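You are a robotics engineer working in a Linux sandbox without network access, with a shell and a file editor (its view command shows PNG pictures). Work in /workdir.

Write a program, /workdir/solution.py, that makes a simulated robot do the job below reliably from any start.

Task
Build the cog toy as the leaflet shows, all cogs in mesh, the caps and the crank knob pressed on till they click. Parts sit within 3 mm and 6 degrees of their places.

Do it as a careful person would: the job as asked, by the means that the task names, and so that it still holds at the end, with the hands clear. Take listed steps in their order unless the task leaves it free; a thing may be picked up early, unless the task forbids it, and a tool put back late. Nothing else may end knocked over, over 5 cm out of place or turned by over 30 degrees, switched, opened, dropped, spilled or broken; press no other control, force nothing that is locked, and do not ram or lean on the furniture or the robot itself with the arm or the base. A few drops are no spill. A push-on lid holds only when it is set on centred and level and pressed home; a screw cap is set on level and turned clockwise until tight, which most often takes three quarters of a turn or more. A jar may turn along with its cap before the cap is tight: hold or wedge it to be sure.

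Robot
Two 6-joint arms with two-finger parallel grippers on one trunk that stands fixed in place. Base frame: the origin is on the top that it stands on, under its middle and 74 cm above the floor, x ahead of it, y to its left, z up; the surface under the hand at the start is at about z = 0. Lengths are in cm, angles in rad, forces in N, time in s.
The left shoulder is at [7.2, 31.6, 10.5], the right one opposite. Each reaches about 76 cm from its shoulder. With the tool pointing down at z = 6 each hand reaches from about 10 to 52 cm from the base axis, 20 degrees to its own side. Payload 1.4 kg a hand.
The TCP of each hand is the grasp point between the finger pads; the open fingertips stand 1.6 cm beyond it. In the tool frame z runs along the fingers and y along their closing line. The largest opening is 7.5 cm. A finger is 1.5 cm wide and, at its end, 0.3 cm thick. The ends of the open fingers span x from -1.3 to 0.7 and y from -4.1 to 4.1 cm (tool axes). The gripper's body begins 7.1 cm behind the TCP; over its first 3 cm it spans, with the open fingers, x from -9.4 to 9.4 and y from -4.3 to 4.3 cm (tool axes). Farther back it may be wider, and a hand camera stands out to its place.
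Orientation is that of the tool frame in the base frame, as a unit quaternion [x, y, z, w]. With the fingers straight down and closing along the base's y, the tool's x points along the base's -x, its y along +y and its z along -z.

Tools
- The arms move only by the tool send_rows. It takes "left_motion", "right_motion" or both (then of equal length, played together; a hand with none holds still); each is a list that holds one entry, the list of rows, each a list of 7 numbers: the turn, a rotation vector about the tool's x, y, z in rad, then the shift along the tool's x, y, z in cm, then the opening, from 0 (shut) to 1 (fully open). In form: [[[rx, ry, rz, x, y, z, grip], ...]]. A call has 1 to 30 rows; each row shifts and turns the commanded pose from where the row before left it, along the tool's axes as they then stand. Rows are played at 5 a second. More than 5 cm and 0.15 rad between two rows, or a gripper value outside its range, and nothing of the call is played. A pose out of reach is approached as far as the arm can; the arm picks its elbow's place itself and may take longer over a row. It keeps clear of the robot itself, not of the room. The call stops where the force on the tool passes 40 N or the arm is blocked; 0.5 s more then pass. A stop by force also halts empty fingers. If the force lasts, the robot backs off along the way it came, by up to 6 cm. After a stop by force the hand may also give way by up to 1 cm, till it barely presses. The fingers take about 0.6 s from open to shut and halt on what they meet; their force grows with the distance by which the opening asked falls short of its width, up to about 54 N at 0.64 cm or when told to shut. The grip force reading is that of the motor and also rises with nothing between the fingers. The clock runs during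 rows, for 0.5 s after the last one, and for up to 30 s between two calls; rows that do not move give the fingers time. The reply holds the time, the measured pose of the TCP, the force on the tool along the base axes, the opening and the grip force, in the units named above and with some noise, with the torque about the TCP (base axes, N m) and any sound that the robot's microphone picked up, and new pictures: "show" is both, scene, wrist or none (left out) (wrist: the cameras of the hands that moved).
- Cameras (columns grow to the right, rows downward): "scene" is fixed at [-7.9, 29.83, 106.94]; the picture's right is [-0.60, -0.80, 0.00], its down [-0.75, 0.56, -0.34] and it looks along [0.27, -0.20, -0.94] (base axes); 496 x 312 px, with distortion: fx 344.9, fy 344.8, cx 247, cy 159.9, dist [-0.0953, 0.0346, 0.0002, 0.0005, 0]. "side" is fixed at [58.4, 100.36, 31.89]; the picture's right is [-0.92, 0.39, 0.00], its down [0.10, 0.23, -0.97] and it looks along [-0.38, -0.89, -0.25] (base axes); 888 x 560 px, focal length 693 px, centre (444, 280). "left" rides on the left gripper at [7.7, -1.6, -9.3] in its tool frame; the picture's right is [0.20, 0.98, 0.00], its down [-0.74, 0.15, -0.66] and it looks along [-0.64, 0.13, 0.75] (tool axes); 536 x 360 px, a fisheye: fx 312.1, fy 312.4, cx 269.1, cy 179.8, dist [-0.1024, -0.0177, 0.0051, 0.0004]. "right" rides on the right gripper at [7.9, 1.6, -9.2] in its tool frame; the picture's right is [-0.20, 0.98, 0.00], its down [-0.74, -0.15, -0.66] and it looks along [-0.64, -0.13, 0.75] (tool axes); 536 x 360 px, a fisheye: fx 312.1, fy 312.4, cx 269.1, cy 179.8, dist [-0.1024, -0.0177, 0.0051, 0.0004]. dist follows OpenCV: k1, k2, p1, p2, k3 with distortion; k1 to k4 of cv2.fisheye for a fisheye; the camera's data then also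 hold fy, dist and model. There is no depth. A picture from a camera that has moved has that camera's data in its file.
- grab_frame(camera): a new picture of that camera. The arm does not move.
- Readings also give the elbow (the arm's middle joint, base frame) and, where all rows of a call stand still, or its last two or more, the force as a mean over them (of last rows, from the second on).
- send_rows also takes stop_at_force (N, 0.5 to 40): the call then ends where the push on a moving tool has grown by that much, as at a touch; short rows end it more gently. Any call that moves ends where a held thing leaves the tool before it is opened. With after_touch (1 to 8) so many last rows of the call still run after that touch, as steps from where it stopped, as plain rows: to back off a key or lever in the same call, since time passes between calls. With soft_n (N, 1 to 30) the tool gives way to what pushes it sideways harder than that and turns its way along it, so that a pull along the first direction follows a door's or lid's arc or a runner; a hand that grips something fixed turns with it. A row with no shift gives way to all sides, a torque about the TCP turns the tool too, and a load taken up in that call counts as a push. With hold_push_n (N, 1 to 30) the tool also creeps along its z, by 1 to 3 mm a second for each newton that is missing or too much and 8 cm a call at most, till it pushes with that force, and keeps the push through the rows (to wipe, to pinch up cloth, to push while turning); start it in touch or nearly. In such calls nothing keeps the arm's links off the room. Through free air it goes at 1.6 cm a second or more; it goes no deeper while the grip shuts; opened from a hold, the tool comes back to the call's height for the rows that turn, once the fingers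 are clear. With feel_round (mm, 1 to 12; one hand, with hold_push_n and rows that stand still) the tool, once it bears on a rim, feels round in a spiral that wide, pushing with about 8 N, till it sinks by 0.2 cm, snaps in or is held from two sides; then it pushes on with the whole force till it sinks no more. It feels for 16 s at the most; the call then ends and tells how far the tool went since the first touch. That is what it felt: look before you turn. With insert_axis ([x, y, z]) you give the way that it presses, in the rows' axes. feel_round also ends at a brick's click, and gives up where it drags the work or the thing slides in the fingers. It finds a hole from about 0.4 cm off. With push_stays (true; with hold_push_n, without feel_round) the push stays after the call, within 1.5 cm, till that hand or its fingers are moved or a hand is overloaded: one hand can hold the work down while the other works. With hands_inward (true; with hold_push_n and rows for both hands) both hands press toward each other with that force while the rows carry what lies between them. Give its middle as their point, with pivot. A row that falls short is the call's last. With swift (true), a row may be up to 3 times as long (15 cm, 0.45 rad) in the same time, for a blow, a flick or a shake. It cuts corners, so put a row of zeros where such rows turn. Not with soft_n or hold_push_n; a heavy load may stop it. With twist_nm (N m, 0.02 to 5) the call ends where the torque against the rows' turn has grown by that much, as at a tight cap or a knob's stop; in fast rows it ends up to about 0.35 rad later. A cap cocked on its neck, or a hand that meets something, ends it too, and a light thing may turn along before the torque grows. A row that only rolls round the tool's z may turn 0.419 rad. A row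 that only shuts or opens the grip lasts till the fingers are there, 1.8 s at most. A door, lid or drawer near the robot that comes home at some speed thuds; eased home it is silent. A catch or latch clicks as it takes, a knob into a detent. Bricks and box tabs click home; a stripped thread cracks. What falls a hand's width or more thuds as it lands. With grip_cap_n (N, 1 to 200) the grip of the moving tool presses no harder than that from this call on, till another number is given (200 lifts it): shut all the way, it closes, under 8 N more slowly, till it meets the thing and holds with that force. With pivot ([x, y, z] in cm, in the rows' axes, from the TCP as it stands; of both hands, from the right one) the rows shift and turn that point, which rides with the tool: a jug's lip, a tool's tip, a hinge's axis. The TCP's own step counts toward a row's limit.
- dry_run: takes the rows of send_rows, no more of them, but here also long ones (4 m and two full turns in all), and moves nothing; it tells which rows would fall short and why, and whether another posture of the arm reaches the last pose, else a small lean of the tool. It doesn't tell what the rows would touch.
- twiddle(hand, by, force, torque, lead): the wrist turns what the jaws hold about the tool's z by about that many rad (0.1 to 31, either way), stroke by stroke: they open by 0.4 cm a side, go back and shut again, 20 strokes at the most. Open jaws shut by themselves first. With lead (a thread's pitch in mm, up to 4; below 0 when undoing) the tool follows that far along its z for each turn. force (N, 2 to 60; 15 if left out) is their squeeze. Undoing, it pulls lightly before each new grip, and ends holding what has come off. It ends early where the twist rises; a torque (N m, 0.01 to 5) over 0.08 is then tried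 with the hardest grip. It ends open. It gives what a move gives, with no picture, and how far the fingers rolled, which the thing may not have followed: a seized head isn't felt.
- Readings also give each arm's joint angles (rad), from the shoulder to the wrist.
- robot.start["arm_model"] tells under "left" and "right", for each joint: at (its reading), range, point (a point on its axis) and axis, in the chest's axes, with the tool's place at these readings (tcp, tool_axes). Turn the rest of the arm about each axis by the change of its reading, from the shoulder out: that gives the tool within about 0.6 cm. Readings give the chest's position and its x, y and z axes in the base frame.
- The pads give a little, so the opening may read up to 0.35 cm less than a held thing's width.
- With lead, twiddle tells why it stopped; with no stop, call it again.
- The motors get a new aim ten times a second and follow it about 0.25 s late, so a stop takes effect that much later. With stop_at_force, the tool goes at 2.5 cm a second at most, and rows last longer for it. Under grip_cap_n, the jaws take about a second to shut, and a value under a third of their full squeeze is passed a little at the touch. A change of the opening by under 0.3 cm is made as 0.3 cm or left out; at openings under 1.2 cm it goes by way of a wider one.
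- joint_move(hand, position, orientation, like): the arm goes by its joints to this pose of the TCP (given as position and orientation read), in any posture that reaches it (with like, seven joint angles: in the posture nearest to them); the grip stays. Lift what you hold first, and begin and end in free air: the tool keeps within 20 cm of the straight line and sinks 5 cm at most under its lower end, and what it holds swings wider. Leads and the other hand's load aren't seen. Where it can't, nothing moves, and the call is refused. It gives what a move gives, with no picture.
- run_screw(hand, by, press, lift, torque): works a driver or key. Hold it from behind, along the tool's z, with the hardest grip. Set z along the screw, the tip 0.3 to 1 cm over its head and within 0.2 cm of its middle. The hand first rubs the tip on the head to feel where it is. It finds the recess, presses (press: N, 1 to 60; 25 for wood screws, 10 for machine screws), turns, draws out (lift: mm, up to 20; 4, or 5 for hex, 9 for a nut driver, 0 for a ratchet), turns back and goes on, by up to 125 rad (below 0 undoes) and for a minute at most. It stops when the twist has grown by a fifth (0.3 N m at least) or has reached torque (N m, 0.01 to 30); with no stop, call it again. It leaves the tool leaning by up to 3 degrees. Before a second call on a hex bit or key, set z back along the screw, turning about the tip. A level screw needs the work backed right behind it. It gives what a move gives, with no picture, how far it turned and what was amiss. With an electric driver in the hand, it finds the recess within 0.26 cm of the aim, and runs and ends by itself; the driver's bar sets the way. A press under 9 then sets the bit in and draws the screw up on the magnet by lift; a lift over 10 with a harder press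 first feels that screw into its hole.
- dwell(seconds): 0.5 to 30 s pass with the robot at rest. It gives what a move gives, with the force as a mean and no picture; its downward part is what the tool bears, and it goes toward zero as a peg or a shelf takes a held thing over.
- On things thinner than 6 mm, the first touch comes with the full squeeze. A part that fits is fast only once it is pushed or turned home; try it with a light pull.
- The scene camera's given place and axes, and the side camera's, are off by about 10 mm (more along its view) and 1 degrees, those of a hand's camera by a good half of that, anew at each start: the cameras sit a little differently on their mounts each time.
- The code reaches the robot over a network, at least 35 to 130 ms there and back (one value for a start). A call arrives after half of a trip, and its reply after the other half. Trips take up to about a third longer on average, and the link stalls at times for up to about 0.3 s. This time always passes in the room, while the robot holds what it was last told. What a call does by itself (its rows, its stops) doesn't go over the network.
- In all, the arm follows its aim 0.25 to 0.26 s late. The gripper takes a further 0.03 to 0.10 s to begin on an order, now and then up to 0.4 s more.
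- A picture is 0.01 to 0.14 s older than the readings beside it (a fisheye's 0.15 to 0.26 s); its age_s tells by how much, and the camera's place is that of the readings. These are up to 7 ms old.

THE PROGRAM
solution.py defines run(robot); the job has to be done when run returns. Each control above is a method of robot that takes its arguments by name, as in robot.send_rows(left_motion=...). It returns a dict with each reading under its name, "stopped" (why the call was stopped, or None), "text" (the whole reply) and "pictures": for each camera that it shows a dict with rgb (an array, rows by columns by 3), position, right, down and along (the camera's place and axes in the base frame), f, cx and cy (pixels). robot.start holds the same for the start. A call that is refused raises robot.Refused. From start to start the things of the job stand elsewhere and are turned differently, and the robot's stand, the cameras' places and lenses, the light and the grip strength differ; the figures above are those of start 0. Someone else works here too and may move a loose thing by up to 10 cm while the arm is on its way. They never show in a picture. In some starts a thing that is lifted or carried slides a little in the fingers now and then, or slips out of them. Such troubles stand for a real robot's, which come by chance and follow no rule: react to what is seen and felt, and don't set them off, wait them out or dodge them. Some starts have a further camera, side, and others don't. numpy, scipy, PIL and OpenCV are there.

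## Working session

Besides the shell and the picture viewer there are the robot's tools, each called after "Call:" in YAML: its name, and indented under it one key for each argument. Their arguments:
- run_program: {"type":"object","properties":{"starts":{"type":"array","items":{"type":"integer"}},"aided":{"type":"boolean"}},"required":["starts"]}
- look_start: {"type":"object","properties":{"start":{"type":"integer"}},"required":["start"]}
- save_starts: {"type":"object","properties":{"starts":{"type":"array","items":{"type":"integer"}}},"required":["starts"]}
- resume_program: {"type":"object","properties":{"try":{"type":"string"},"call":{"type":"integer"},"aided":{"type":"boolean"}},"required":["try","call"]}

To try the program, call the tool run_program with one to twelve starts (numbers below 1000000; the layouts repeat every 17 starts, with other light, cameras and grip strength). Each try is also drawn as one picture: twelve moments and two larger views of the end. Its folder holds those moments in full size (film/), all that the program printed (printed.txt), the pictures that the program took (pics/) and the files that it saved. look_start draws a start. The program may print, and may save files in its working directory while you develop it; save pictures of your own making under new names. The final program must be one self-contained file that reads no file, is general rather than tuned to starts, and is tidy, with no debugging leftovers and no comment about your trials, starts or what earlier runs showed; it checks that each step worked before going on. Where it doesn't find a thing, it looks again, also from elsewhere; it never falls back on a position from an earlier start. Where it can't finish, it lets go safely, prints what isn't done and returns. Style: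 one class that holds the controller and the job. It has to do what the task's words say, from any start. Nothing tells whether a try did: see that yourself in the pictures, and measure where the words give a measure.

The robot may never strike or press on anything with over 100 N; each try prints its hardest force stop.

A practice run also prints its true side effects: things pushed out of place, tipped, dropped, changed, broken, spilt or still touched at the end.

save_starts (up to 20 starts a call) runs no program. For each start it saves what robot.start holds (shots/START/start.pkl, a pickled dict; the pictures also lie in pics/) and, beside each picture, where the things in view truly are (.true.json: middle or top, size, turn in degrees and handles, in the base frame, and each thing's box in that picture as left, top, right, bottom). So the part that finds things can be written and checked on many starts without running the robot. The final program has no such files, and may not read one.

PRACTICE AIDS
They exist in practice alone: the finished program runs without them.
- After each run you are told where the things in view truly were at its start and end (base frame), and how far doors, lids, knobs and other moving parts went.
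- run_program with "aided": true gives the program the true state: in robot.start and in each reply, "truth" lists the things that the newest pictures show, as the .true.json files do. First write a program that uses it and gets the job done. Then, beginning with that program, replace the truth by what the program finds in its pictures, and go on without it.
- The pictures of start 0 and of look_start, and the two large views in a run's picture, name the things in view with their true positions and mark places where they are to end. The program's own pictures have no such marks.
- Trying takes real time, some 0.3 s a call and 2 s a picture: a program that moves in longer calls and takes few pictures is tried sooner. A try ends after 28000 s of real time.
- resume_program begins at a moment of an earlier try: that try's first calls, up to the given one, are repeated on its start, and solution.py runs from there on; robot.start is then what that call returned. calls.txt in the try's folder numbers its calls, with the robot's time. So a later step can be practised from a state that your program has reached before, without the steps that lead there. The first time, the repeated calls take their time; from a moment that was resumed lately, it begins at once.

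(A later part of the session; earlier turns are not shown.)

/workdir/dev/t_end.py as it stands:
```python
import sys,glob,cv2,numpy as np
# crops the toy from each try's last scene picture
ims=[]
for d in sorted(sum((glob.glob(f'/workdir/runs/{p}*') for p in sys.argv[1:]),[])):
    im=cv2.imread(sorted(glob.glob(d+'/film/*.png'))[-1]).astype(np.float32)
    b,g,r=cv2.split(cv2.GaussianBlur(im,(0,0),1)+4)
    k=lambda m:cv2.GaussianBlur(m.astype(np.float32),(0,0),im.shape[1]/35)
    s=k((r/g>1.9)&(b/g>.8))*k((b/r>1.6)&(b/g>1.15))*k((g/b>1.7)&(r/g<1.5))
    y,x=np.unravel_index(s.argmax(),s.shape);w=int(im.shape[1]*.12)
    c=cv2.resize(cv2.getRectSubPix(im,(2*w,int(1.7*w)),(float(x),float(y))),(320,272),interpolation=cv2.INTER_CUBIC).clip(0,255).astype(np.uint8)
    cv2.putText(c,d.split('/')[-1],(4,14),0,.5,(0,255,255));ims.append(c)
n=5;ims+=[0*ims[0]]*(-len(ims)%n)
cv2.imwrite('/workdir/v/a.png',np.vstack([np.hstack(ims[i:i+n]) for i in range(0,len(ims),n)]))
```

Call:
run_program:
  starts: [8001,8002,8003,8004,8005,8006,8007,8008,8009,8010,8011,8012]

```text
start 8001: the program ran to its end; ended at 690 s after 479 calls; force stops 0; side effects: none; picture: runs/052_start8001/film.png
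truly, at the start (base frame, cm): cog board middle [27.3, -11.8, 3.7], turned -93.0 degrees; red cog middle [38.1, -36.4, 1.1], turned 75.0 degrees; tall spacer middle [45.1, -17.7, 1.2], turned -79.0 degrees; yellow cog middle [31.1, 14.2, 1.4], turned 177.0 degrees; short spacer middle [50.8, 4.2, 0.5], turned 148.0 degrees; green cog middle [17.6, -44.8, 1.1], turned -165.0 degrees; short spacer middle [24.7, 31.4, 0.5], turned 125.0 degrees; blue cog middle [15.2, 21.1, 1.1], turned -103.0 degrees; short spacer middle [39.7, -51.1, 0.5], turned -178.0 degrees; purple cog middle [54.2, -38.5, 1.1], turned -47.0 degrees; short spacer middle [47.1, -50.6, 0.5], turned 37.0 degrees; axle cap middle [45.9, -6.0, 0.8], turned -36.0 degrees; axle cap middle [40.0, -12.2, 0.8], turned -12.0 degrees; axle cap middle [48.8, 14.0, 0.8], turned 37.0 degrees; axle cap middle [14.8, -29.7, 0.8], turned 72.0 degrees; axle cap middle [24.9, -44.2, 0.8], turned -57.0 degrees
truly, at the end (base frame, cm): cog board middle [27.3, -11.8, 3.7], turned -93.0 degrees; red cog middle [28.6, -3.0, 5.5], turned -134.0 degrees; tall spacer middle [28.6, -3.0, 3.2], turned -21.0 degrees; yellow cog middle [25.7, -8.5, 4.3], turned 164.0 degrees; short spacer middle [29.4, -21.8, 2.5], turned 82.0 degrees; green cog middle [30.1, -12.5, 4.0], turned -63.0 degrees; short spacer middle [26.7, -17.0, 2.5], turned -59.0 degrees; blue cog middle [26.7, -16.9, 4.0], turned 163.0 degrees; short spacer middle [25.7, -8.4, 2.5], turned -92.0 degrees; purple cog middle [29.4, -21.8, 4.0], turned 47.0 degrees; short spacer middle [30.1, -12.5, 2.5], turned 14.0 degrees; axle cap middle [30.1, -12.5, 5.9], turned -115.0 degrees; axle cap middle [28.5, -3.0, 7.4], turned 13.0 degrees; axle cap middle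 [26.7, -16.9, 5.9], turned 9.0 degrees; axle cap middle [29.4, -21.8, 5.9], turned -151.0 degrees; axle cap middle [25.7, -8.4, 6.4], turned 44.0 degrees
The cog toy is built.

start 8002: the program ran to its end; ended at 530 s after 370 calls; force stops 0; side effects: none; picture: runs/052_start8002/film.png
truly, at the start (base frame, cm): cog board middle [28.7, 16.2, 3.7], turned -90.0 degrees; red cog middle [11.9, 1.2, 1.1], turned -108.0 degrees; tall spacer middle [45.9, 16.0, 1.2], turned 140.0 degrees; yellow cog middle [18.7, 42.7, 1.4], turned 133.0 degrees; short spacer middle [37.1, 50.4, 0.5], turned 38.0 degrees; green cog middle [16.9, -23.2, 1.1], turned -107.0 degrees; blue cog middle [39.6, 41.6, 1.1], turned 11.0 degrees; short spacer middle [45.0, 30.8, 0.5], turned 61.0 degrees; purple cog middle [41.5, -22.0, 1.1], turned -97.0 degrees; short spacer middle [41.4, 10.5, 0.5], turned -70.0 degrees; axle cap middle [31.4, 45.5, 0.8], turned -75.0 degrees; axle cap middle [27.0, 61.8, 0.8], turned 2.0 degrees; axle cap middle [47.0, 8.6, 0.8], turned 74.0 degrees; axle cap middle [29.5, -24.2, 0.8], turned 158.0 degrees; axle cap middle [18.1, -11.3, 0.8], turned 87.0 degrees; crank knob middle [34.8, -3.0, 0.9], turned -13.0 degrees
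truly, at the end (base frame, cm): cog board middle [27.7, 21.6, 3.7], turned -90.0 degrees; red cog middle [28.4, 30.4, 5.5], turned -15.0 degrees; tall spacer middle [28.5, 30.4, 3.2], turned 112.0 degrees; yellow cog middle [26.0, 24.8, 4.3], turned 24.0 degrees; short spacer middle [30.4, 11.7, 2.5], turned -35.0 degrees; green cog middle [30.6, 20.9, 4.0], turned -3.0 degrees; blue cog middle [27.4, 16.3, 4.0], turned -31.0 degrees; short spacer middle [25.9, 24.8, 2.5], turned 45.0 degrees; purple cog middle [30.4, 11.7, 4.0], turned 143.0 degrees; short spacer middle [30.7, 20.9, 2.5], turned -68.0 degrees; axle cap middle [28.5, 30.4, 7.4], turned -104.0 degrees; axle cap middle [25.9, 24.9, 6.4], turned -71.0 degrees; axle cap middle [27.4, 16.4, 5.9], turned -17.0 degrees; axle cap middle [30.4, 11.7, 5.9], turned -37.0 degrees; axle cap middle [30.6, 21.0, 5.9], turned 85.0 degrees; crank knob middle [31.1, 29.7, 7.6], turned -74.0 degrees
The cog toy is built.

start 8003: the program ran to its end; ended at 584 s after 373 calls; force stops 0; side effects: none; picture: runs/052_start8003/film.png
truly, at the start (base frame, cm): cog board middle [29.2, -0.2, 3.7], turned -7.0 degrees; red cog middle [26.0, -28.9, 1.1], turned -120.0 degrees; tall spacer middle [42.6, 22.7, 1.2], turned 13.0 degrees; yellow cog middle [21.9, 18.2, 1.4], turned -81.0 degrees; short spacer middle [44.7, 16.4, 0.5], turned -61.0 degrees; green cog middle [50.5, -37.6, 1.1], turned -39.0 degrees; short spacer middle [25.7, 32.7, 0.5], turned 21.0 degrees; blue cog middle [35.2, 33.3, 1.1], turned 115.0 degrees; short spacer middle [37.4, -27.4, 0.5], turned -146.0 degrees; purple cog middle [16.4, -15.0, 1.1], turned 90.0 degrees; short spacer middle [50.5, -28.2, 0.5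], turned 20.0 degrees; axle cap middle [33.4, 18.9, 0.8], turned 91.0 degrees; axle cap middle [45.4, 43.6, 0.8], turned -4.0 degrees; axle cap middle [25.4, 37.1, 0.8], turned -85.0 degrees; axle cap middle [36.2, -35.1, 0.8], turned 26.0 degrees; axle cap middle [32.4, -13.1, 0.8], turned 118.0 degrees
truly, at the end (base frame, cm): cog board middle [29.2, -0.2, 3.7], turned -7.0 degrees; red cog middle [20.5, 1.7, 5.5], turned -13.0 degrees; tall spacer middle [20.6, 1.6, 3.2], turned -37.0 degrees; yellow cog middle [25.8, -1.6, 4.3], turned -137.0 degrees; short spacer middle [25.7, -1.6, 2.5], turned -82.0 degrees; green cog middle [30.1, 2.6, 4.0], turned 27.0 degrees; short spacer middle [30.2, 2.6, 2.5], turned 3.0 degrees; blue cog middle [34.3, -1.1, 4.0], turned -25.0 degrees; short spacer middle [34.3, -1.0, 2.5], turned -21.0 degrees; purple cog middle [39.4, 1.3, 4.0], turned 69.0 degrees; short spacer middle [39.4, 1.3, 2.5], turned 62.0 degrees; axle cap middle [20.5, 1.6, 7.4], turned 56.0 degrees; axle cap middle [30.1, 2.6, 5.9], turned -69.0 degrees; axle cap middle [25.7, -1.6, 6.4], turned -166.0 degrees; axle cap middle [39.3, 1.3, 5.9], turned 67.0 degrees; axle cap middle [34.3, -1.1, 5.9], turned -141.0 degrees
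The cog toy is built.

start 8004: the program ran to its end; ended at 617 s after 520 calls; force stops 0; side effects: none; picture: runs/052_start8004/film.png
truly, at the start (base frame, cm): cog board middle [24.6, -16.0, 3.7], turned -86.0 degrees; red cog middle [15.1, -43.9, 1.1], turned 141.0 degrees; tall spacer middle [54.5, -1.8, 1.2], turned -69.0 degrees; yellow cog middle [0.6, -14.5, 1.4], turned 176.0 degrees; short spacer middle [24.5, 5.3, 0.5], turned 177.0 degrees; green cog middle [3.3, -56.8, 1.1], turned 105.0 degrees; short spacer middle [27.6, 13.1, 0.5], turned 27.0 degrees; blue cog middle [19.8, 15.1, 1.1], turned 35.0 degrees; short spacer middle [38.0, -25.9, 0.5], turned 71.0 degrees; purple cog middle [39.2, -60.1, 1.1], turned -139.0 degrees; short spacer middle [28.5, -50.6, 0.5], turned -151.0 degrees; axle cap middle [6.4, 14.9, 0.8], turned -158.0 degrees; axle cap middle [13.1, 23.9, 0.8], turned 41.0 degrees; axle cap middle [37.4, -18.7, 0.8], turned -120.0 degrees; axle cap middle [44.3, -30.9, 0.8], turned -165.0 degrees; axle cap middle [29.4, -55.0, 0.8], turned -125.0 degrees
truly, at the end (base frame, cm): cog board middle [24.6, -16.0, 3.7], turned -86.0 degrees; red cog middle [24.9, -7.1, 5.5], turned -93.0 degrees; tall spacer middle [25.0, -7.1, 3.2], turned -139.0 degrees; yellow cog middle [22.7, -12.8, 4.3], turned 145.0 degrees; short spacer middle [27.6, -16.5, 2.5], turned 149.0 degrees; green cog middle [27.5, -16.5, 4.0], turned -129.0 degrees; short spacer middle [28.0, -25.7, 2.5], turned 88.0 degrees; blue cog middle [24.6, -21.2, 4.0], turned 79.0 degrees; short spacer middle [22.7, -12.8, 2.5], turned 117.0 degrees; purple cog middle [27.9, -25.7, 4.0], turned -161.0 degrees; short spacer middle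 [24.6, -21.2, 2.5], turned -72.0 degrees; axle cap middle [24.7, -21.2, 5.9], turned 159.0 degrees; axle cap middle [27.9, -25.7, 5.9], turned -15.0 degrees; axle cap middle [24.9, -7.2, 7.4], turned -85.0 degrees; axle cap middle [27.6, -16.4, 5.9], turned -42.0 degrees; axle cap middle [22.7, -12.8, 6.4], turned -32.0 degrees
The cog toy is built.

start 8005: the program ran to its end; ended at 614 s after 400 calls; force stops 0; side effects: none; picture: runs/052_start8005/film.png
truly, at the start (base frame, cm): cog board middle [29.9, -13.1, 3.7], turned -90.0 degrees; red cog middle [24.6, -53.1, 1.1], turned 3.0 degrees; tall spacer middle [42.6, -3.1, 1.2], turned 119.0 degrees; yellow cog middle [36.2, 12.6, 1.4], turned 12.0 degrees; short spacer middle [37.2, 4.9, 0.5], turned 76.0 degrees; green cog middle [18.9, -36.5, 1.1], turned -176.0 degrees; short spacer middle [12.0, 17.6, 0.5], turned -137.0 degrees; blue cog middle [35.5, 34.5, 1.1], turned -99.0 degrees; short spacer middle [15.7, -12.2, 0.5], turned -33.0 degrees; purple cog middle [37.5, -40.7, 1.1], turned 178.0 degrees; short spacer middle [24.2, -30.5, 0.5], turned -10.0 degrees; axle cap middle [49.8, 20.0, 0.8], turned -54.0 degrees; axle cap middle [19.6, 22.3, 0.8], turned 169.0 degrees; axle cap middle [24.0, 10.8, 0.8], turned -152.0 degrees; axle cap middle [48.4, -30.2, 0.8], turned -175.0 degrees; axle cap middle [47.2, -26.0, 0.8], turned 98.0 degrees
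truly, at the end (base frame, cm): cog board middle [29.9, -13.1, 3.7], turned -90.0 degrees; red cog middle [30.7, -4.2, 5.5], turned 161.0 degrees; tall spacer middle [30.8, -4.2, 3.2], turned 134.0 degrees; yellow cog middle [28.2, -9.8, 4.3], turned -17.0 degrees; short spacer middle [29.7, -18.2, 2.5], turned 63.0 degrees; green cog middle [32.8, -13.7, 4.0], turned -90.0 degrees; blue cog middle [29.6, -18.3, 4.0], turned 131.0 degrees; short spacer middle [28.2, -9.8, 2.5], turned -46.0 degrees; purple cog middle [32.6, -23.0, 4.0], turned -159.0 degrees; short spacer middle [32.8, -13.7, 2.5], turned 86.0 degrees; axle cap middle [32.6, -23.0, 5.9], turned -175.0 degrees; axle cap middle [29.6, -18.3, 5.9], turned 64.0 degrees; axle cap middle [32.8, -13.7, 5.9], turned -92.0 degrees; axle cap middle [28.1, -9.8, 6.4], turned -68.0 degrees; axle cap middle [30.7, -4.3, 7.4], turned 9.0 degrees; crank knob middle [28.1, -3.3, 7.6], turned 161.0 degrees
The cog toy is built.

start 8006: the program ran to its end; ended at 635 s after 403 calls; force stops 0; side effects: none; picture: runs/052_start8006/film.png
truly, at the start (base frame, cm): cog board middle [20.0, 4.6, 3.7], turned -88.0 degrees; red cog middle [14.0, -18.8, 1.1], turned 16.0 degrees; tall spacer middle [33.5, 9.4, 1.2], turned -174.0 degrees; yellow cog middle [36.5, 20.1, 1.4], turned 98.0 degrees; short spacer middle [41.5, 7.4, 0.5], turned 55.0 degrees; green cog middle [26.0, -35.9, 1.1], turned -109.0 degrees; short spacer middle [45.0, 49.6, 0.5], turned -153.0 degrees; blue cog middle [29.2, 47.7, 1.1], turned 39.0 degrees; short spacer middle [27.3, -14.4, 0.5], turned 35.0 degrees; purple cog middle [46.0, -31.5, 1.1], turned -4.0 degrees; short spacer middle [35.3, -23.0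, 0.5], turned 155.0 degrees; axle cap middle [22.5, 33.5, 0.8], turned -53.0 degrees; axle cap middle [36.1, 34.0, 0.8], turned -71.0 degrees; axle cap middle [42.2, 2.4, 0.8], turned -27.0 degrees; axle cap middle [48.2, 14.2, 0.8], turned 72.0 degrees; axle cap middle [31.6, -0.9, 0.8], turned 14.0 degrees
truly, at the end (base frame, cm): cog board middle [20.0, 4.6, 3.7], turned -88.0 degrees; red cog middle [20.5, 13.5, 5.5], turned -152.0 degrees; tall spacer middle [20.5, 13.4, 3.2], turned 173.0 degrees; yellow cog middle [18.1, 7.8, 4.3], turned 33.0 degrees; short spacer middle [19.8, -0.6, 2.5], turned 85.0 degrees; green cog middle [22.9, 4.0, 4.0], turned -48.0 degrees; short spacer middle [22.9, -5.2, 2.5], turned 117.0 degrees; blue cog middle [19.8, -0.6, 4.0], turned -111.0 degrees; purple cog middle [23.0, -5.2, 4.0], turned 28.0 degrees; short spacer middle [18.1, 7.8, 2.5], turned -70.0 degrees; axle cap middle [18.1, 7.8, 6.4], turned -143.0 degrees; axle cap middle [20.5, 13.4, 7.4], turned -115.0 degrees; axle cap middle [19.8, -0.6, 5.9], turned -117.0 degrees; axle cap middle [22.9, -5.2, 5.9], turned 88.0 degrees; axle cap middle [22.9, 4.1, 5.9], turned 75.0 degrees; crank knob middle [18.1, 12.2, 7.6], turned -45.0 degrees
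The cog toy is built.

start 8007: the program ran to its end; ended at 552 s after 370 calls; force stops 0; side effects: none; picture: runs/052_start8007/film.png
truly, at the start (base frame, cm): cog board middle [30.8, 21.1, 3.7], turned -82.0 degrees; red cog middle [16.3, -11.4, 1.1], turned 36.0 degrees; tall spacer middle [19.4, 59.5, 1.2], turned 150.0 degrees; yellow cog middle [13.2, 9.7, 1.4], turned 172.0 degrees; short spacer middle [49.7, 50.8, 0.5], turned -96.0 degrees; green cog middle [41.3, -0.9, 1.1], turned 9.0 degrees; short spacer middle [16.8, 18.0, 0.5], turned 142.0 degrees; blue cog middle [28.6, 45.5, 1.1], turned -111.0 degrees; short spacer middle [4.2, 8.7, 0.5], turned 146.0 degrees; purple cog middle [20.7, -23.9, 1.1], turned 122.0 degrees; short spacer middle [31.1, -30.2, 0.5], turned 15.0 degrees; axle cap middle [35.7, 58.7, 0.8], turned 93.0 degrees; axle cap middle [47.1, 38.9, 0.8], turned -16.0 degrees; axle cap middle [39.9, 46.3, 0.8], turned 10.0 degrees; axle cap middle [53.4, -18.2, 0.8], turned 172.0 degrees; axle cap middle [28.0, -14.8, 0.8], turned 52.0 degrees
truly, at the end (base frame, cm): cog board middle [30.9, 21.1, 3.7], turned -82.0 degrees; red cog middle [30.5, 29.9, 5.5], turned 40.0 degrees; tall spacer middle [30.5, 30.0, 3.2], turned 85.0 degrees; yellow cog middle [28.7, 24.2, 4.3], turned -155.0 degrees; green cog middle [33.8, 20.9, 4.0], turned 157.0 degrees; short spacer middle [28.7, 24.2, 2.5], turned 149.0 degrees; blue cog middle [31.3, 16.0, 4.0], turned 179.0 degrees; short spacer middle [33.9, 20.9, 2.5], turned 137.0 degrees; purple cog middle [34.9, 11.6, 4.0], turned 88.0 degrees; short spacer middle [34.9, 11.7, 2.5], turned 64.0 degrees; axle cap middle [33.8, 20.9, 5.9], turned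 -35.0 degrees; axle cap middle [28.7, 24.1, 6.4], turned -113.0 degrees; axle cap middle [30.5, 30.0, 7.4], turned -12.0 degrees; axle cap middle [34.8, 11.6, 5.9], turned -150.0 degrees; axle cap middle [31.3, 15.9, 5.9], turned -74.0 degrees; crank knob middle [32.6, 31.7, 7.6], turned -9.0 degrees
The cog toy is built.

start 8008: the program ran to its end; ended at 676 s after 415 calls; force stops 0; side effects: none; picture: runs/052_start8008/film.png
truly, at the start (base frame, cm): cog board middle [26.5, -12.8, 3.7], turned -92.0 degrees; red cog middle [22.0, -36.6, 1.1], turned 11.0 degrees; tall spacer middle [9.5, 10.4, 1.2], turned -100.0 degrees; yellow cog middle [11.3, -3.6, 1.4], turned -73.0 degrees; short spacer middle [28.8, 13.9, 0.5], turned -50.0 degrees; green cog middle [32.9, -37.4, 1.1], turned -152.0 degrees; short spacer middle [42.7, -0.3, 0.5], turned -28.0 degrees; blue cog middle [33.8, 29.2, 1.1], turned 119.0 degrees; short spacer middle [41.0, -33.6, 0.5], turned 111.0 degrees; purple cog middle [53.6, -48.8, 1.1], turned -124.0 degrees; short spacer middle [49.1, -16.0, 0.5], turned 61.0 degrees; axle cap middle [48.2, 8.2, 0.8], turned -8.0 degrees; axle cap middle [42.9, 11.3, 0.8], turned 0.0 degrees; axle cap middle [47.1, 29.4, 0.8], turned -46.0 degrees; axle cap middle [32.1, -47.1, 0.8], turned 165.0 degrees; axle cap middle [54.9, -39.6, 0.8], turned 4.0 degrees
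truly, at the end (base frame, cm): cog board middle [26.5, -12.8, 3.7], turned -92.0 degrees; red cog middle [27.6, -4.0, 5.5], turned 105.0 degrees; tall spacer middle [27.6, -4.0, 3.2], turned -166.0 degrees; yellow cog middle [24.8, -9.5, 4.3], turned 180.0 degrees; green cog middle [29.4, -13.6, 4.0], turned -118.0 degrees; short spacer middle [26.1, -18.0, 2.5], turned -149.0 degrees; blue cog middle [26.0, -18.0, 4.0], turned 2.0 degrees; short spacer middle [24.8, -9.4, 2.5], turned 154.0 degrees; purple cog middle [28.8, -22.8, 4.0], turned -115.0 degrees; short spacer middle [29.4, -13.5, 2.5], turned -29.0 degrees; axle cap middle [28.9, -22.8, 5.9], turned -68.0 degrees; axle cap middle [29.4, -13.5, 5.9], turned 134.0 degrees; axle cap middle [24.8, -9.5, 6.4], turned 149.0 degrees; axle cap middle [27.6, -4.0, 7.4], turned -74.0 degrees; axle cap middle [26.1, -18.0, 5.9], turned -144.0 degrees; crank knob middle [26.9, -1.4, 7.6], turned 78.0 degrees
The cog toy is built.

start 8009: the program ran to its end; ended at 621 s after 498 calls; force stops 0; side effects: none; picture: runs/052_start8009/film.png
truly, at the start (base frame, cm): cog board middle [22.9, -0.6, 3.7], turned -103.0 degrees; red cog middle [46.7, -36.4, 1.1], turned -103.0 degrees; tall spacer middle [8.8, 14.0, 1.2], turned -39.0 degrees; yellow cog middle [40.3, 9.1, 1.4], turned -106.0 degrees; short spacer middle [38.9, 36.5, 0.5], turned -115.0 degrees; green cog middle [39.4, -24.8, 1.1], turned 0.0 degrees; short spacer middle [11.9, 23.5, 0.5], turned 74.0 degrees; blue cog middle [18.1, 41.3, 1.1], turned 75.0 degrees; short spacer middle [14.3, -29.1, 0.5], turned 34.0 degrees; purple cog middle [47.1, -6.9, 1.1], turned -62.0 degrees; short spacer middle [35.9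, -31.2, 0.5], turned 150.0 degrees; axle cap middle [37.7, 30.8, 0.8], turned 150.0 degrees; axle cap middle [18.8, 23.6, 0.8], turned 91.0 degrees; axle cap middle [37.6, 22.6, 0.8], turned 176.0 degrees; axle cap middle [35.1, -38.7, 0.8], turned 165.0 degrees; axle cap middle [19.2, -20.4, 0.8], turned -146.0 degrees
truly, at the end (base frame, cm): cog board middle [22.9, -0.6, 3.7], turned -103.0 degrees; red cog middle [25.7, 7.8, 5.5], turned -78.0 degrees; tall spacer middle [25.7, 7.8, 3.2], turned -22.0 degrees; yellow cog middle [22.0, 3.0, 4.3], turned -159.0 degrees; short spacer middle [21.9, 3.0, 2.5], turned 173.0 degrees; green cog middle [25.6, -1.9, 4.0], turned 42.0 degrees; short spacer middle [21.5, -5.6, 2.5], turned -88.0 degrees; blue cog middle [21.5, -5.6, 4.0], turned -2.0 degrees; purple cog middle [23.3, -10.9, 4.0], turned 44.0 degrees; short spacer middle [25.6, -1.9, 2.5], turned -148.0 degrees; axle cap middle [21.9, 3.0, 6.4], turned 93.0 degrees; axle cap middle [23.3, -10.9, 5.9], turned 108.0 degrees; axle cap middle [25.7, 7.8, 7.4], turned 148.0 degrees; axle cap middle [21.5, -5.6, 5.9], turned -115.0 degrees; axle cap middle [25.6, -1.9, 5.9], turned -112.0 degrees; crank knob middle [26.2, 5.2, 7.6], turned 76.0 degrees
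The cog toy is built.

start 8010: the program ran to its end; ended at 502 s after 351 calls; force stops 0; side effects: none; picture: runs/052_start8010/film.png
truly, at the start (base frame, cm): cog board middle [28.8, 19.7, 3.7], turned -88.0 degrees; red cog middle [18.7, -3.3, 1.1], turned -100.0 degrees; tall spacer middle [19.6, 48.5, 1.2], turned 132.0 degrees; yellow cog middle [44.8, 30.1, 1.4], turned 127.0 degrees; short spacer middle [36.7, 58.8, 0.5], turned 144.0 degrees; green cog middle [12.6, -16.7, 1.1], turned 49.0 degrees; short spacer middle [37.5, 52.6, 0.5], turned 180.0 degrees; blue cog middle [8.0, 44.8, 1.1], turned -14.0 degrees; short spacer middle [39.4, -0.2, 0.5], turned 115.0 degrees; purple cog middle [51.3, -11.3, 1.1], turned -170.0 degrees; short spacer middle [12.8, 18.2, 0.5], turned -161.0 degrees; axle cap middle [44.9, 40.5, 0.8], turned 120.0 degrees; axle cap middle [8.8, 55.1, 0.8], turned -174.0 degrees; axle cap middle [25.8, 52.1, 0.8], turned 178.0 degrees; axle cap middle [29.4, -7.7, 0.8], turned -26.0 degrees; axle cap middle [40.9, 9.8, 0.8], turned 137.0 degrees
truly, at the end (base frame, cm): cog board middle [28.8, 19.7, 3.7], turned -88.0 degrees; red cog middle [29.2, 28.6, 5.5], turned -44.0 degrees; tall spacer middle [29.3, 28.6, 3.2], turned 70.0 degrees; yellow cog middle [26.9, 22.9, 4.3], turned 172.0 degrees; short spacer middle [31.6, 19.2, 2.5], turned 9.0 degrees; green cog middle [31.7, 19.1, 4.0], turned 82.0 degrees; short spacer middle [26.9, 23.0, 2.5], turned 107.0 degrees; blue cog middle [28.6, 14.5, 4.0], turned -160.0 degrees; short spacer middle [31.7, 9.9, 2.5], turned 131.0 degrees; purple cog middle [31.7, 9.9, 4.0], turned -129.0 degrees; short spacer middle [28.6, 14.5, 2.5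], turned -174.0 degrees; axle cap middle [28.6, 14.5, 5.9], turned 21.0 degrees; axle cap middle [26.9, 23.0, 6.4], turned 95.0 degrees; axle cap middle [29.3, 28.6, 7.4], turned 134.0 degrees; axle cap middle [31.7, 9.9, 5.9], turned -100.0 degrees; axle cap middle [31.7, 19.2, 5.9], turned 92.0 degrees
The cog toy is built.

start 8011: the program ran to its end; ended at 638 s after 420 calls; force stops 0; side effects: none; picture: runs/052_start8011/film.png
truly, at the start (base frame, cm): cog board middle [29.9, -13.5, 3.7], turned -90.0 degrees; red cog middle [14.3, -17.0, 1.1], turned -83.0 degrees; tall spacer middle [38.7, 14.7, 1.2], turned -175.0 degrees; yellow cog middle [34.6, 29.7, 1.4], turned -29.0 degrees; short spacer middle [40.1, 10.0, 0.5], turned -73.0 degrees; green cog middle [25.0, -52.8, 1.1], turned 26.0 degrees; short spacer middle [35.7, 5.4, 0.5], turned -39.0 degrees; blue cog middle [25.5, 14.6, 1.1], turned -29.0 degrees; short spacer middle [34.7, -33.4, 0.5], turned 160.0 degrees; purple cog middle [18.8, -36.3, 1.1], turned 144.0 degrees; short spacer middle [53.7, -43.0, 0.5], turned 63.0 degrees; axle cap middle [44.1, 15.0, 0.8], turned -173.0 degrees; axle cap middle [18.0, -2.5, 0.8], turned -49.0 degrees; axle cap middle [17.8, 22.9, 0.8], turned -82.0 degrees; axle cap middle [34.7, -37.6, 0.8], turned 63.0 degrees; axle cap middle [46.3, -30.1, 0.8], turned 99.0 degrees
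truly, at the end (base frame, cm): cog board middle [29.9, -13.5, 3.7], turned -90.0 degrees; red cog middle [30.6, -4.8, 5.5], turned 129.0 degrees; tall spacer middle [30.6, -4.7, 3.2], turned 158.0 degrees; yellow cog middle [28.0, -10.2, 4.3], turned 97.0 degrees; short spacer middle [32.7, -23.5, 2.5], turned -118.0 degrees; green cog middle [32.8, -14.1, 4.0], turned 112.0 degrees; short spacer middle [32.8, -14.1, 2.5], turned -158.0 degrees; blue cog middle [29.6, -18.8, 4.0], turned 114.0 degrees; short spacer middle [28.1, -10.2, 2.5], turned 173.0 degrees; purple cog middle [32.6, -23.5, 4.0], turned -138.0 degrees; short spacer middle [29.6, -18.7, 2.5], turned -11.0 degrees; axle cap middle [32.6, -23.4, 5.9], turned 158.0 degrees; axle cap middle [28.1, -10.3, 6.4], turned -95.0 degrees; axle cap middle [29.6, -18.7, 5.9], turned 144.0 degrees; axle cap middle [30.6, -4.7, 7.4], turned -176.0 degrees; axle cap middle [32.8, -14.1, 5.9], turned 160.0 degrees
The cog toy is built.

start 8012: the program ran to its end; ended at 677 s after 435 calls; force stops 0; side effects: none; picture: runs/052_start8012/film.png
truly, at the start (base frame, cm): cog board middle [33.1, -11.7, 3.7], turned -92.0 degrees; red cog middle [21.9, -41.1, 1.1], turned -97.0 degrees; tall spacer middle [7.4, -8.1, 1.2], turned 75.0 degrees; yellow cog middle [25.1, 19.9, 1.4], turned 14.0 degrees; short spacer middle [49.8, -13.1, 0.5], turned -124.0 degrees; green cog middle [23.2, -58.0, 1.1], turned 75.0 degrees; short spacer middle [36.2, 34.6, 0.5], turned -158.0 degrees; blue cog middle [39.9, 15.9, 1.1], turned 111.0 degrees; short spacer middle [44.7, -25.1, 0.5], turned 152.0 degrees; purple cog middle [53.2, -52.7, 1.1], turned 73.0 degrees; short spacer middle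 [31.3, -30.5, 0.5], turned -41.0 degrees; axle cap middle [47.7, 4.0, 0.8], turned 16.0 degrees; axle cap middle [37.5, 23.6, 0.8], turned -109.0 degrees; axle cap middle [26.1, 28.1, 0.8], turned 66.0 degrees; axle cap middle [11.4, -16.0, 0.8], turned -138.0 degrees; axle cap middle [46.7, -56.0, 0.8], turned 22.0 degrees
truly, at the end (base frame, cm): cog board middle [33.1, -11.7, 3.7], turned -92.0 degrees; red cog middle [34.2, -2.9, 5.5], turned -12.0 degrees; tall spacer middle [34.3, -3.0, 3.2], turned 60.0 degrees; yellow cog middle [31.4, -8.4, 4.3], turned -167.0 degrees; short spacer middle [32.5, -16.9, 2.5], turned -4.0 degrees; green cog middle [35.9, -12.4, 4.0], turned 115.0 degrees; short spacer middle [35.4, -21.7, 2.5], turned 47.0 degrees; blue cog middle [32.6, -16.9, 4.0], turned 15.0 degrees; short spacer middle [36.0, -12.5, 2.5], turned 176.0 degrees; purple cog middle [35.3, -21.7, 4.0], turned -98.0 degrees; short spacer middle [31.4, -8.3, 2.5], turned 6.0 degrees; axle cap middle [35.3, -21.7, 5.9], turned -107.0 degrees; axle cap middle [31.4, -8.4, 6.4], turned -155.0 degrees; axle cap middle [32.6, -16.9, 5.9], turned -114.0 degrees; axle cap middle [34.2, -3.0, 7.4], turned 131.0 degrees; axle cap middle [36.0, -12.5, 5.9], turned -175.0 degrees
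The cog toy is built.
```

```bash
cd /workdir; python dev/t_end.py 052; cp v/a.png v/end.png; for d in runs/052_*; do echo -n "${d: -4}: "; awk '{if($4=="dwell") printf "dwell@%s(prev call %.1fs) ", $1, last; last=$2-t; t=$2; if(last>11 && $4=="send_rows") printf "long@%s(%.0fs) ", $1,last}' $d/calls.txt; echo; done
cat > dev/t_sp.py <<'E'
import sys,glob,cv2,numpy as np
# the hand pictures with the most white rings on wood, per try
rows=[]
for d in sys.argv[1:]:
    sc=[]
    for f in sorted(glob.glob(d+'/pics/*_[lr]*.png'))[24:60]:
        im=cv2.imread(f);b,g,r=cv2.split(cv2.GaussianBlur(im.astype(np.float32),(0,0),1)+4)
        wood=np.uint8((r/g>1.17)&(r/g<1.5)&(b/g<.85)&(b/g>.5)&(g>60))
        n,lab,st,_=cv2.connectedComponentsWithStats(wood)
        if n<2: continue
        big=np.uint8(lab==1+st[1:,4].argmax());hull=cv2.convexHull(cv2.findNonZero(big))
        inside=cv2.erode(cv2.fillConvexPoly(0*big,hull,1),np.ones((7,7),np.uint8))>0
        white=np.uint8(inside&(b/g>.93)&(r/g>.97)&(r/g<1.2)&(g>.8*np.median(g[big>0])))
        m,_,s2,_=cv2.connectedComponentsWithStats(cv2.dilate(white,np.ones((5,5),np.uint8)))
        sc.append((min(int(((s2[1:,4]>120)&(s2[1:,4]<2500)).sum()),4),f))
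    best=[f for s,f in sc if s==max(s for s,_ in sc)]
    for f in (best[0],best[-1]):
        im=cv2.imread(f);cv2.putText(im,d[-4:]+' '+f.split('/')[-1],(4,18),0,.6,(0,255,255));rows.append(cv2.resize(im,None,fx=.75,fy=.75,interpolation=cv2.INTER_AREA))
rows+=[0*rows[0]]*(-len(rows)%4)
cv2.imwrite('/workdir/v/a.png',np.vstack([np.hstack(rows[i:i+4]) for i in range(0,len(rows),4)]))
E
python dev/t_sp.py runs/052_start800{2,5,6,7,8,9}
```

```text
8001: 
8002: 
8003: 
8004: 
8005: dwell@81(prev call 9.1s) 
8006: dwell@151(prev call 3.3s) dwell@185(prev call 1.7s) 
8007: long@329(18s) 
8008: long@113(14s) dwell@114(prev call 14.5s) dwell@305(prev call 9.8s) dwell@326(prev call 7.7s) 
8009: dwell@449(prev call 5.1s) 
8010: 
8011: 
8012: 
```

View /workdir/v/end.png

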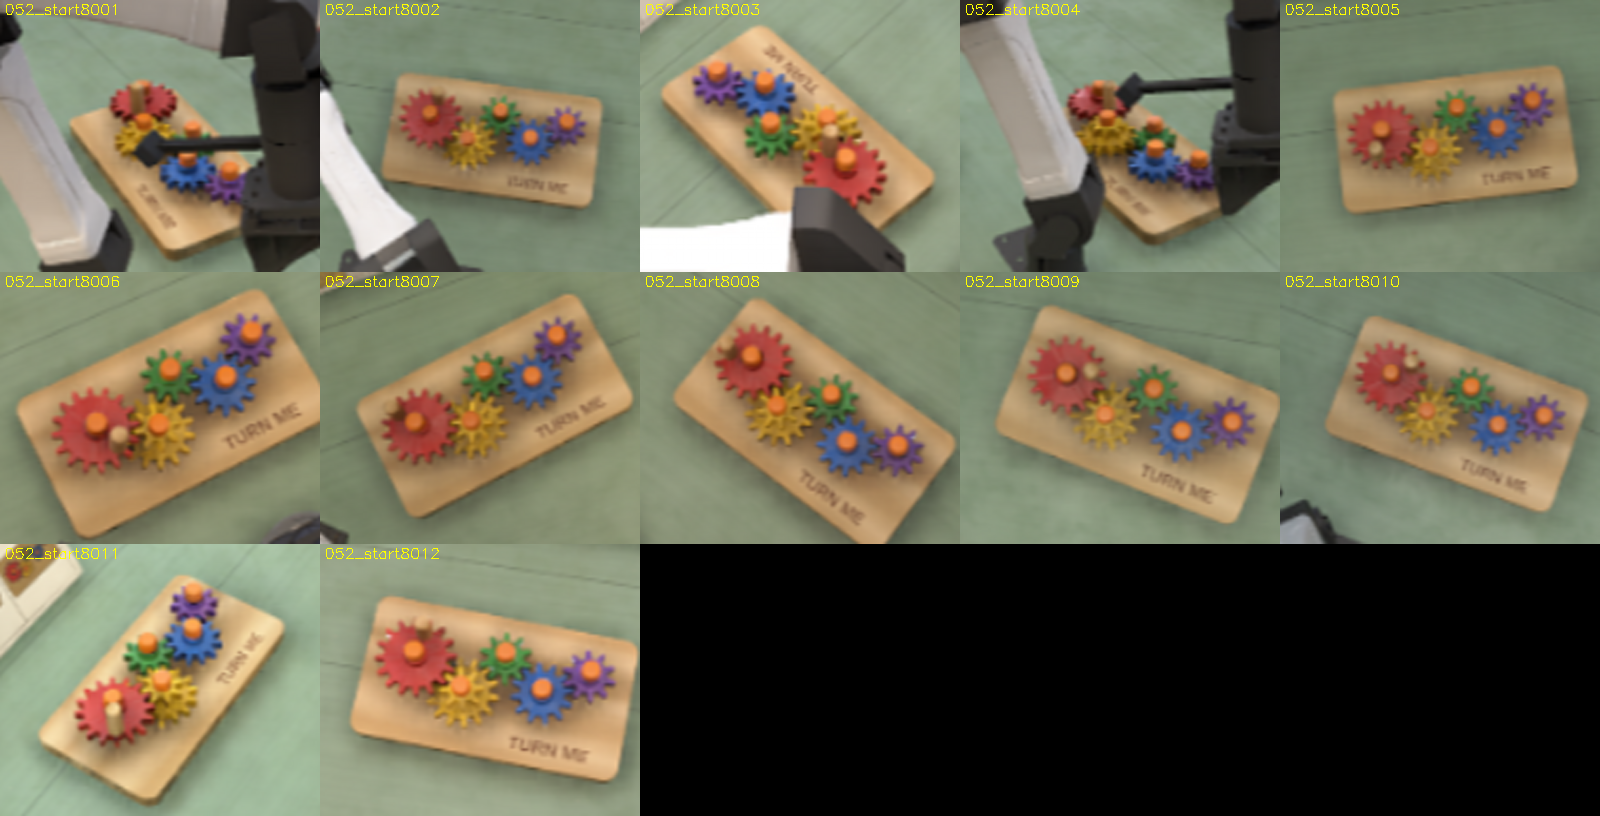

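View /workdir/v/a.png

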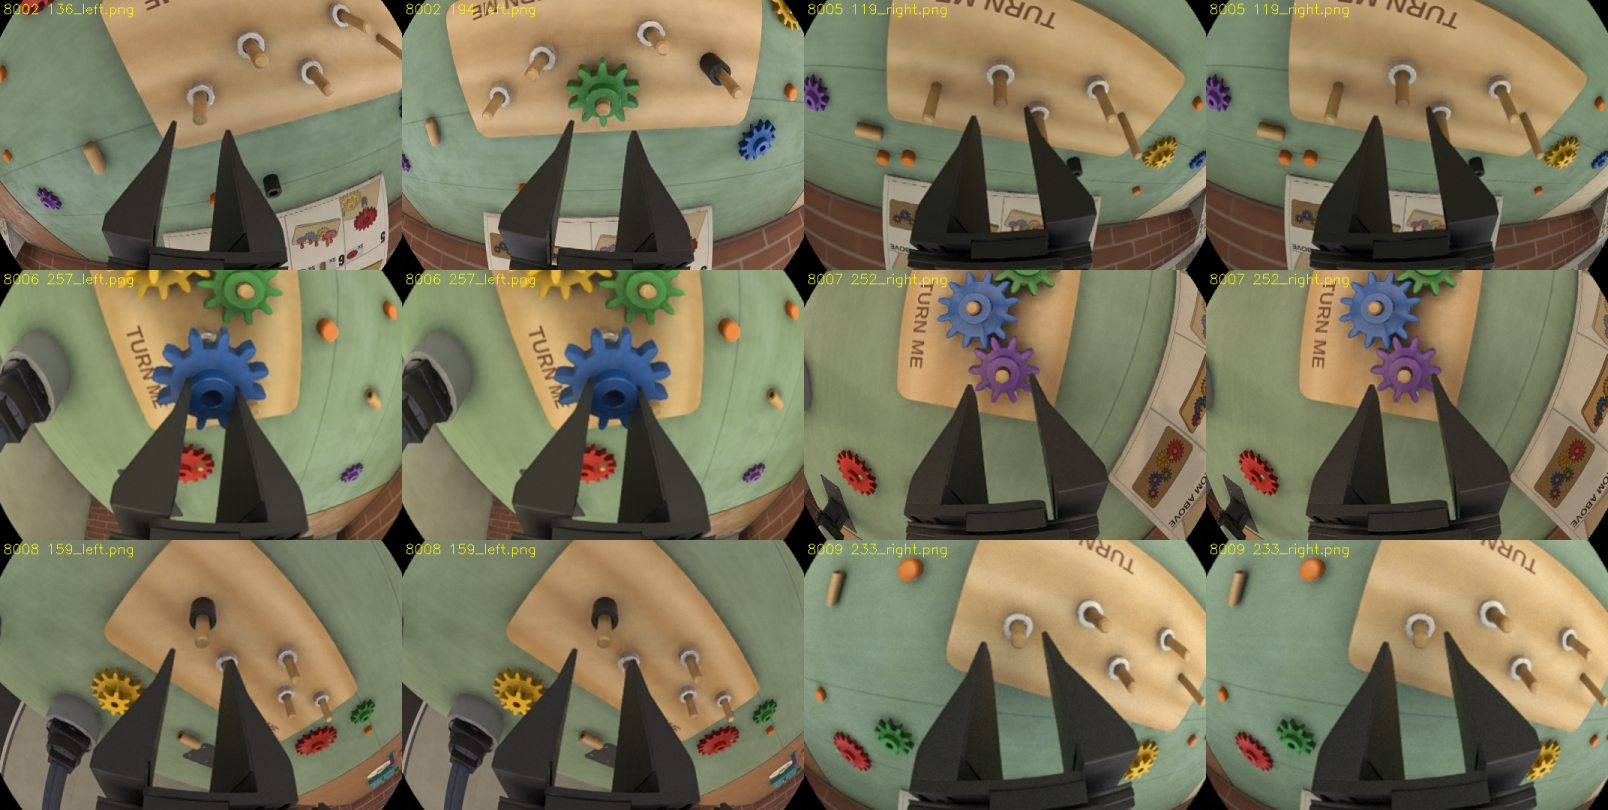

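```bash
cd /workdir; python - <<'E'
import cv2,numpy as np,glob
def sheet(d,lo,hi,out,n=6,f=.5):
    ims=[]
    for p in sorted(glob.glob(f'runs/052_start{d}/pics/*_[lr]*.png')):
        k=int(p.split('/')[-1][:3])
        if lo<=k<=hi:
            im=cv2.resize(cv2.imread(p),None,fx=f,fy=f,interpolation=cv2.INTER_AREA);cv2.putText(im,f'{d} {k}',(4,14),0,.5,(0,255,255));ims.append(im)
    return ims
ims=sheet(8005,128,170,0)[:6]+sheet(8007,105,175,0)[:12]+sheet(8006,125,245,0)[:18]
ims+=[0*ims[0]]*(-len(ims)%6)
cv2.imwrite('v/a.png',np.vstack([np.hstack(ims[i:i+6]) for i in range(0,len(ims),6)]))
E
for x in 8006:144:158 8006:178:190 8009:440:456; do IFS=: read s a b <<<$x; awk -v a=$a -v b=$b '$1>=a&&$1<=b{printf "%s %s %s; ",$1,$2,substr($4,1,4)}' runs/052_start$s/calls.txt; echo; done
```

```text
144 215.3 send; 145 216.8 send; 146 217.9 send; 147 218.9 send; 148 220.6 send; 149 220.8 dry_; 150 224.1 send; 151 225.6 dwel; 152 226.6 send; 153 227.7 send; 154 227.9 dry_; 155 230.6 send; 156 230.8 dry_; 157 234.4 send; 158 234.6 dry_; 
178 271.6 send; 179 271.8 dry_; 180 275.4 send; 181 277.0 send; 182 278.0 send; 183 279.6 send; 184 281.3 send; 185 282.7 dwel; 186 284.0 send; 187 285.1 send; 188 285.3 dry_; 189 287.1 send; 190 287.3 dry_; 
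440 516.6 dry_; 441 516.6 dry_; 442 523.2 send; 443 524.6 send; 444 525.6 send; 445 526.5 send; 446 528.1 send; 447 529.3 dry_; 448 534.4 send; 449 535.8 dwel; 450 536.7 send; 451 537.8 send; 452 537.9 dry_; 453 540.4 send; 454 540.5 dry_; 455 544.3 send; 456 544.5 dry_; 
```

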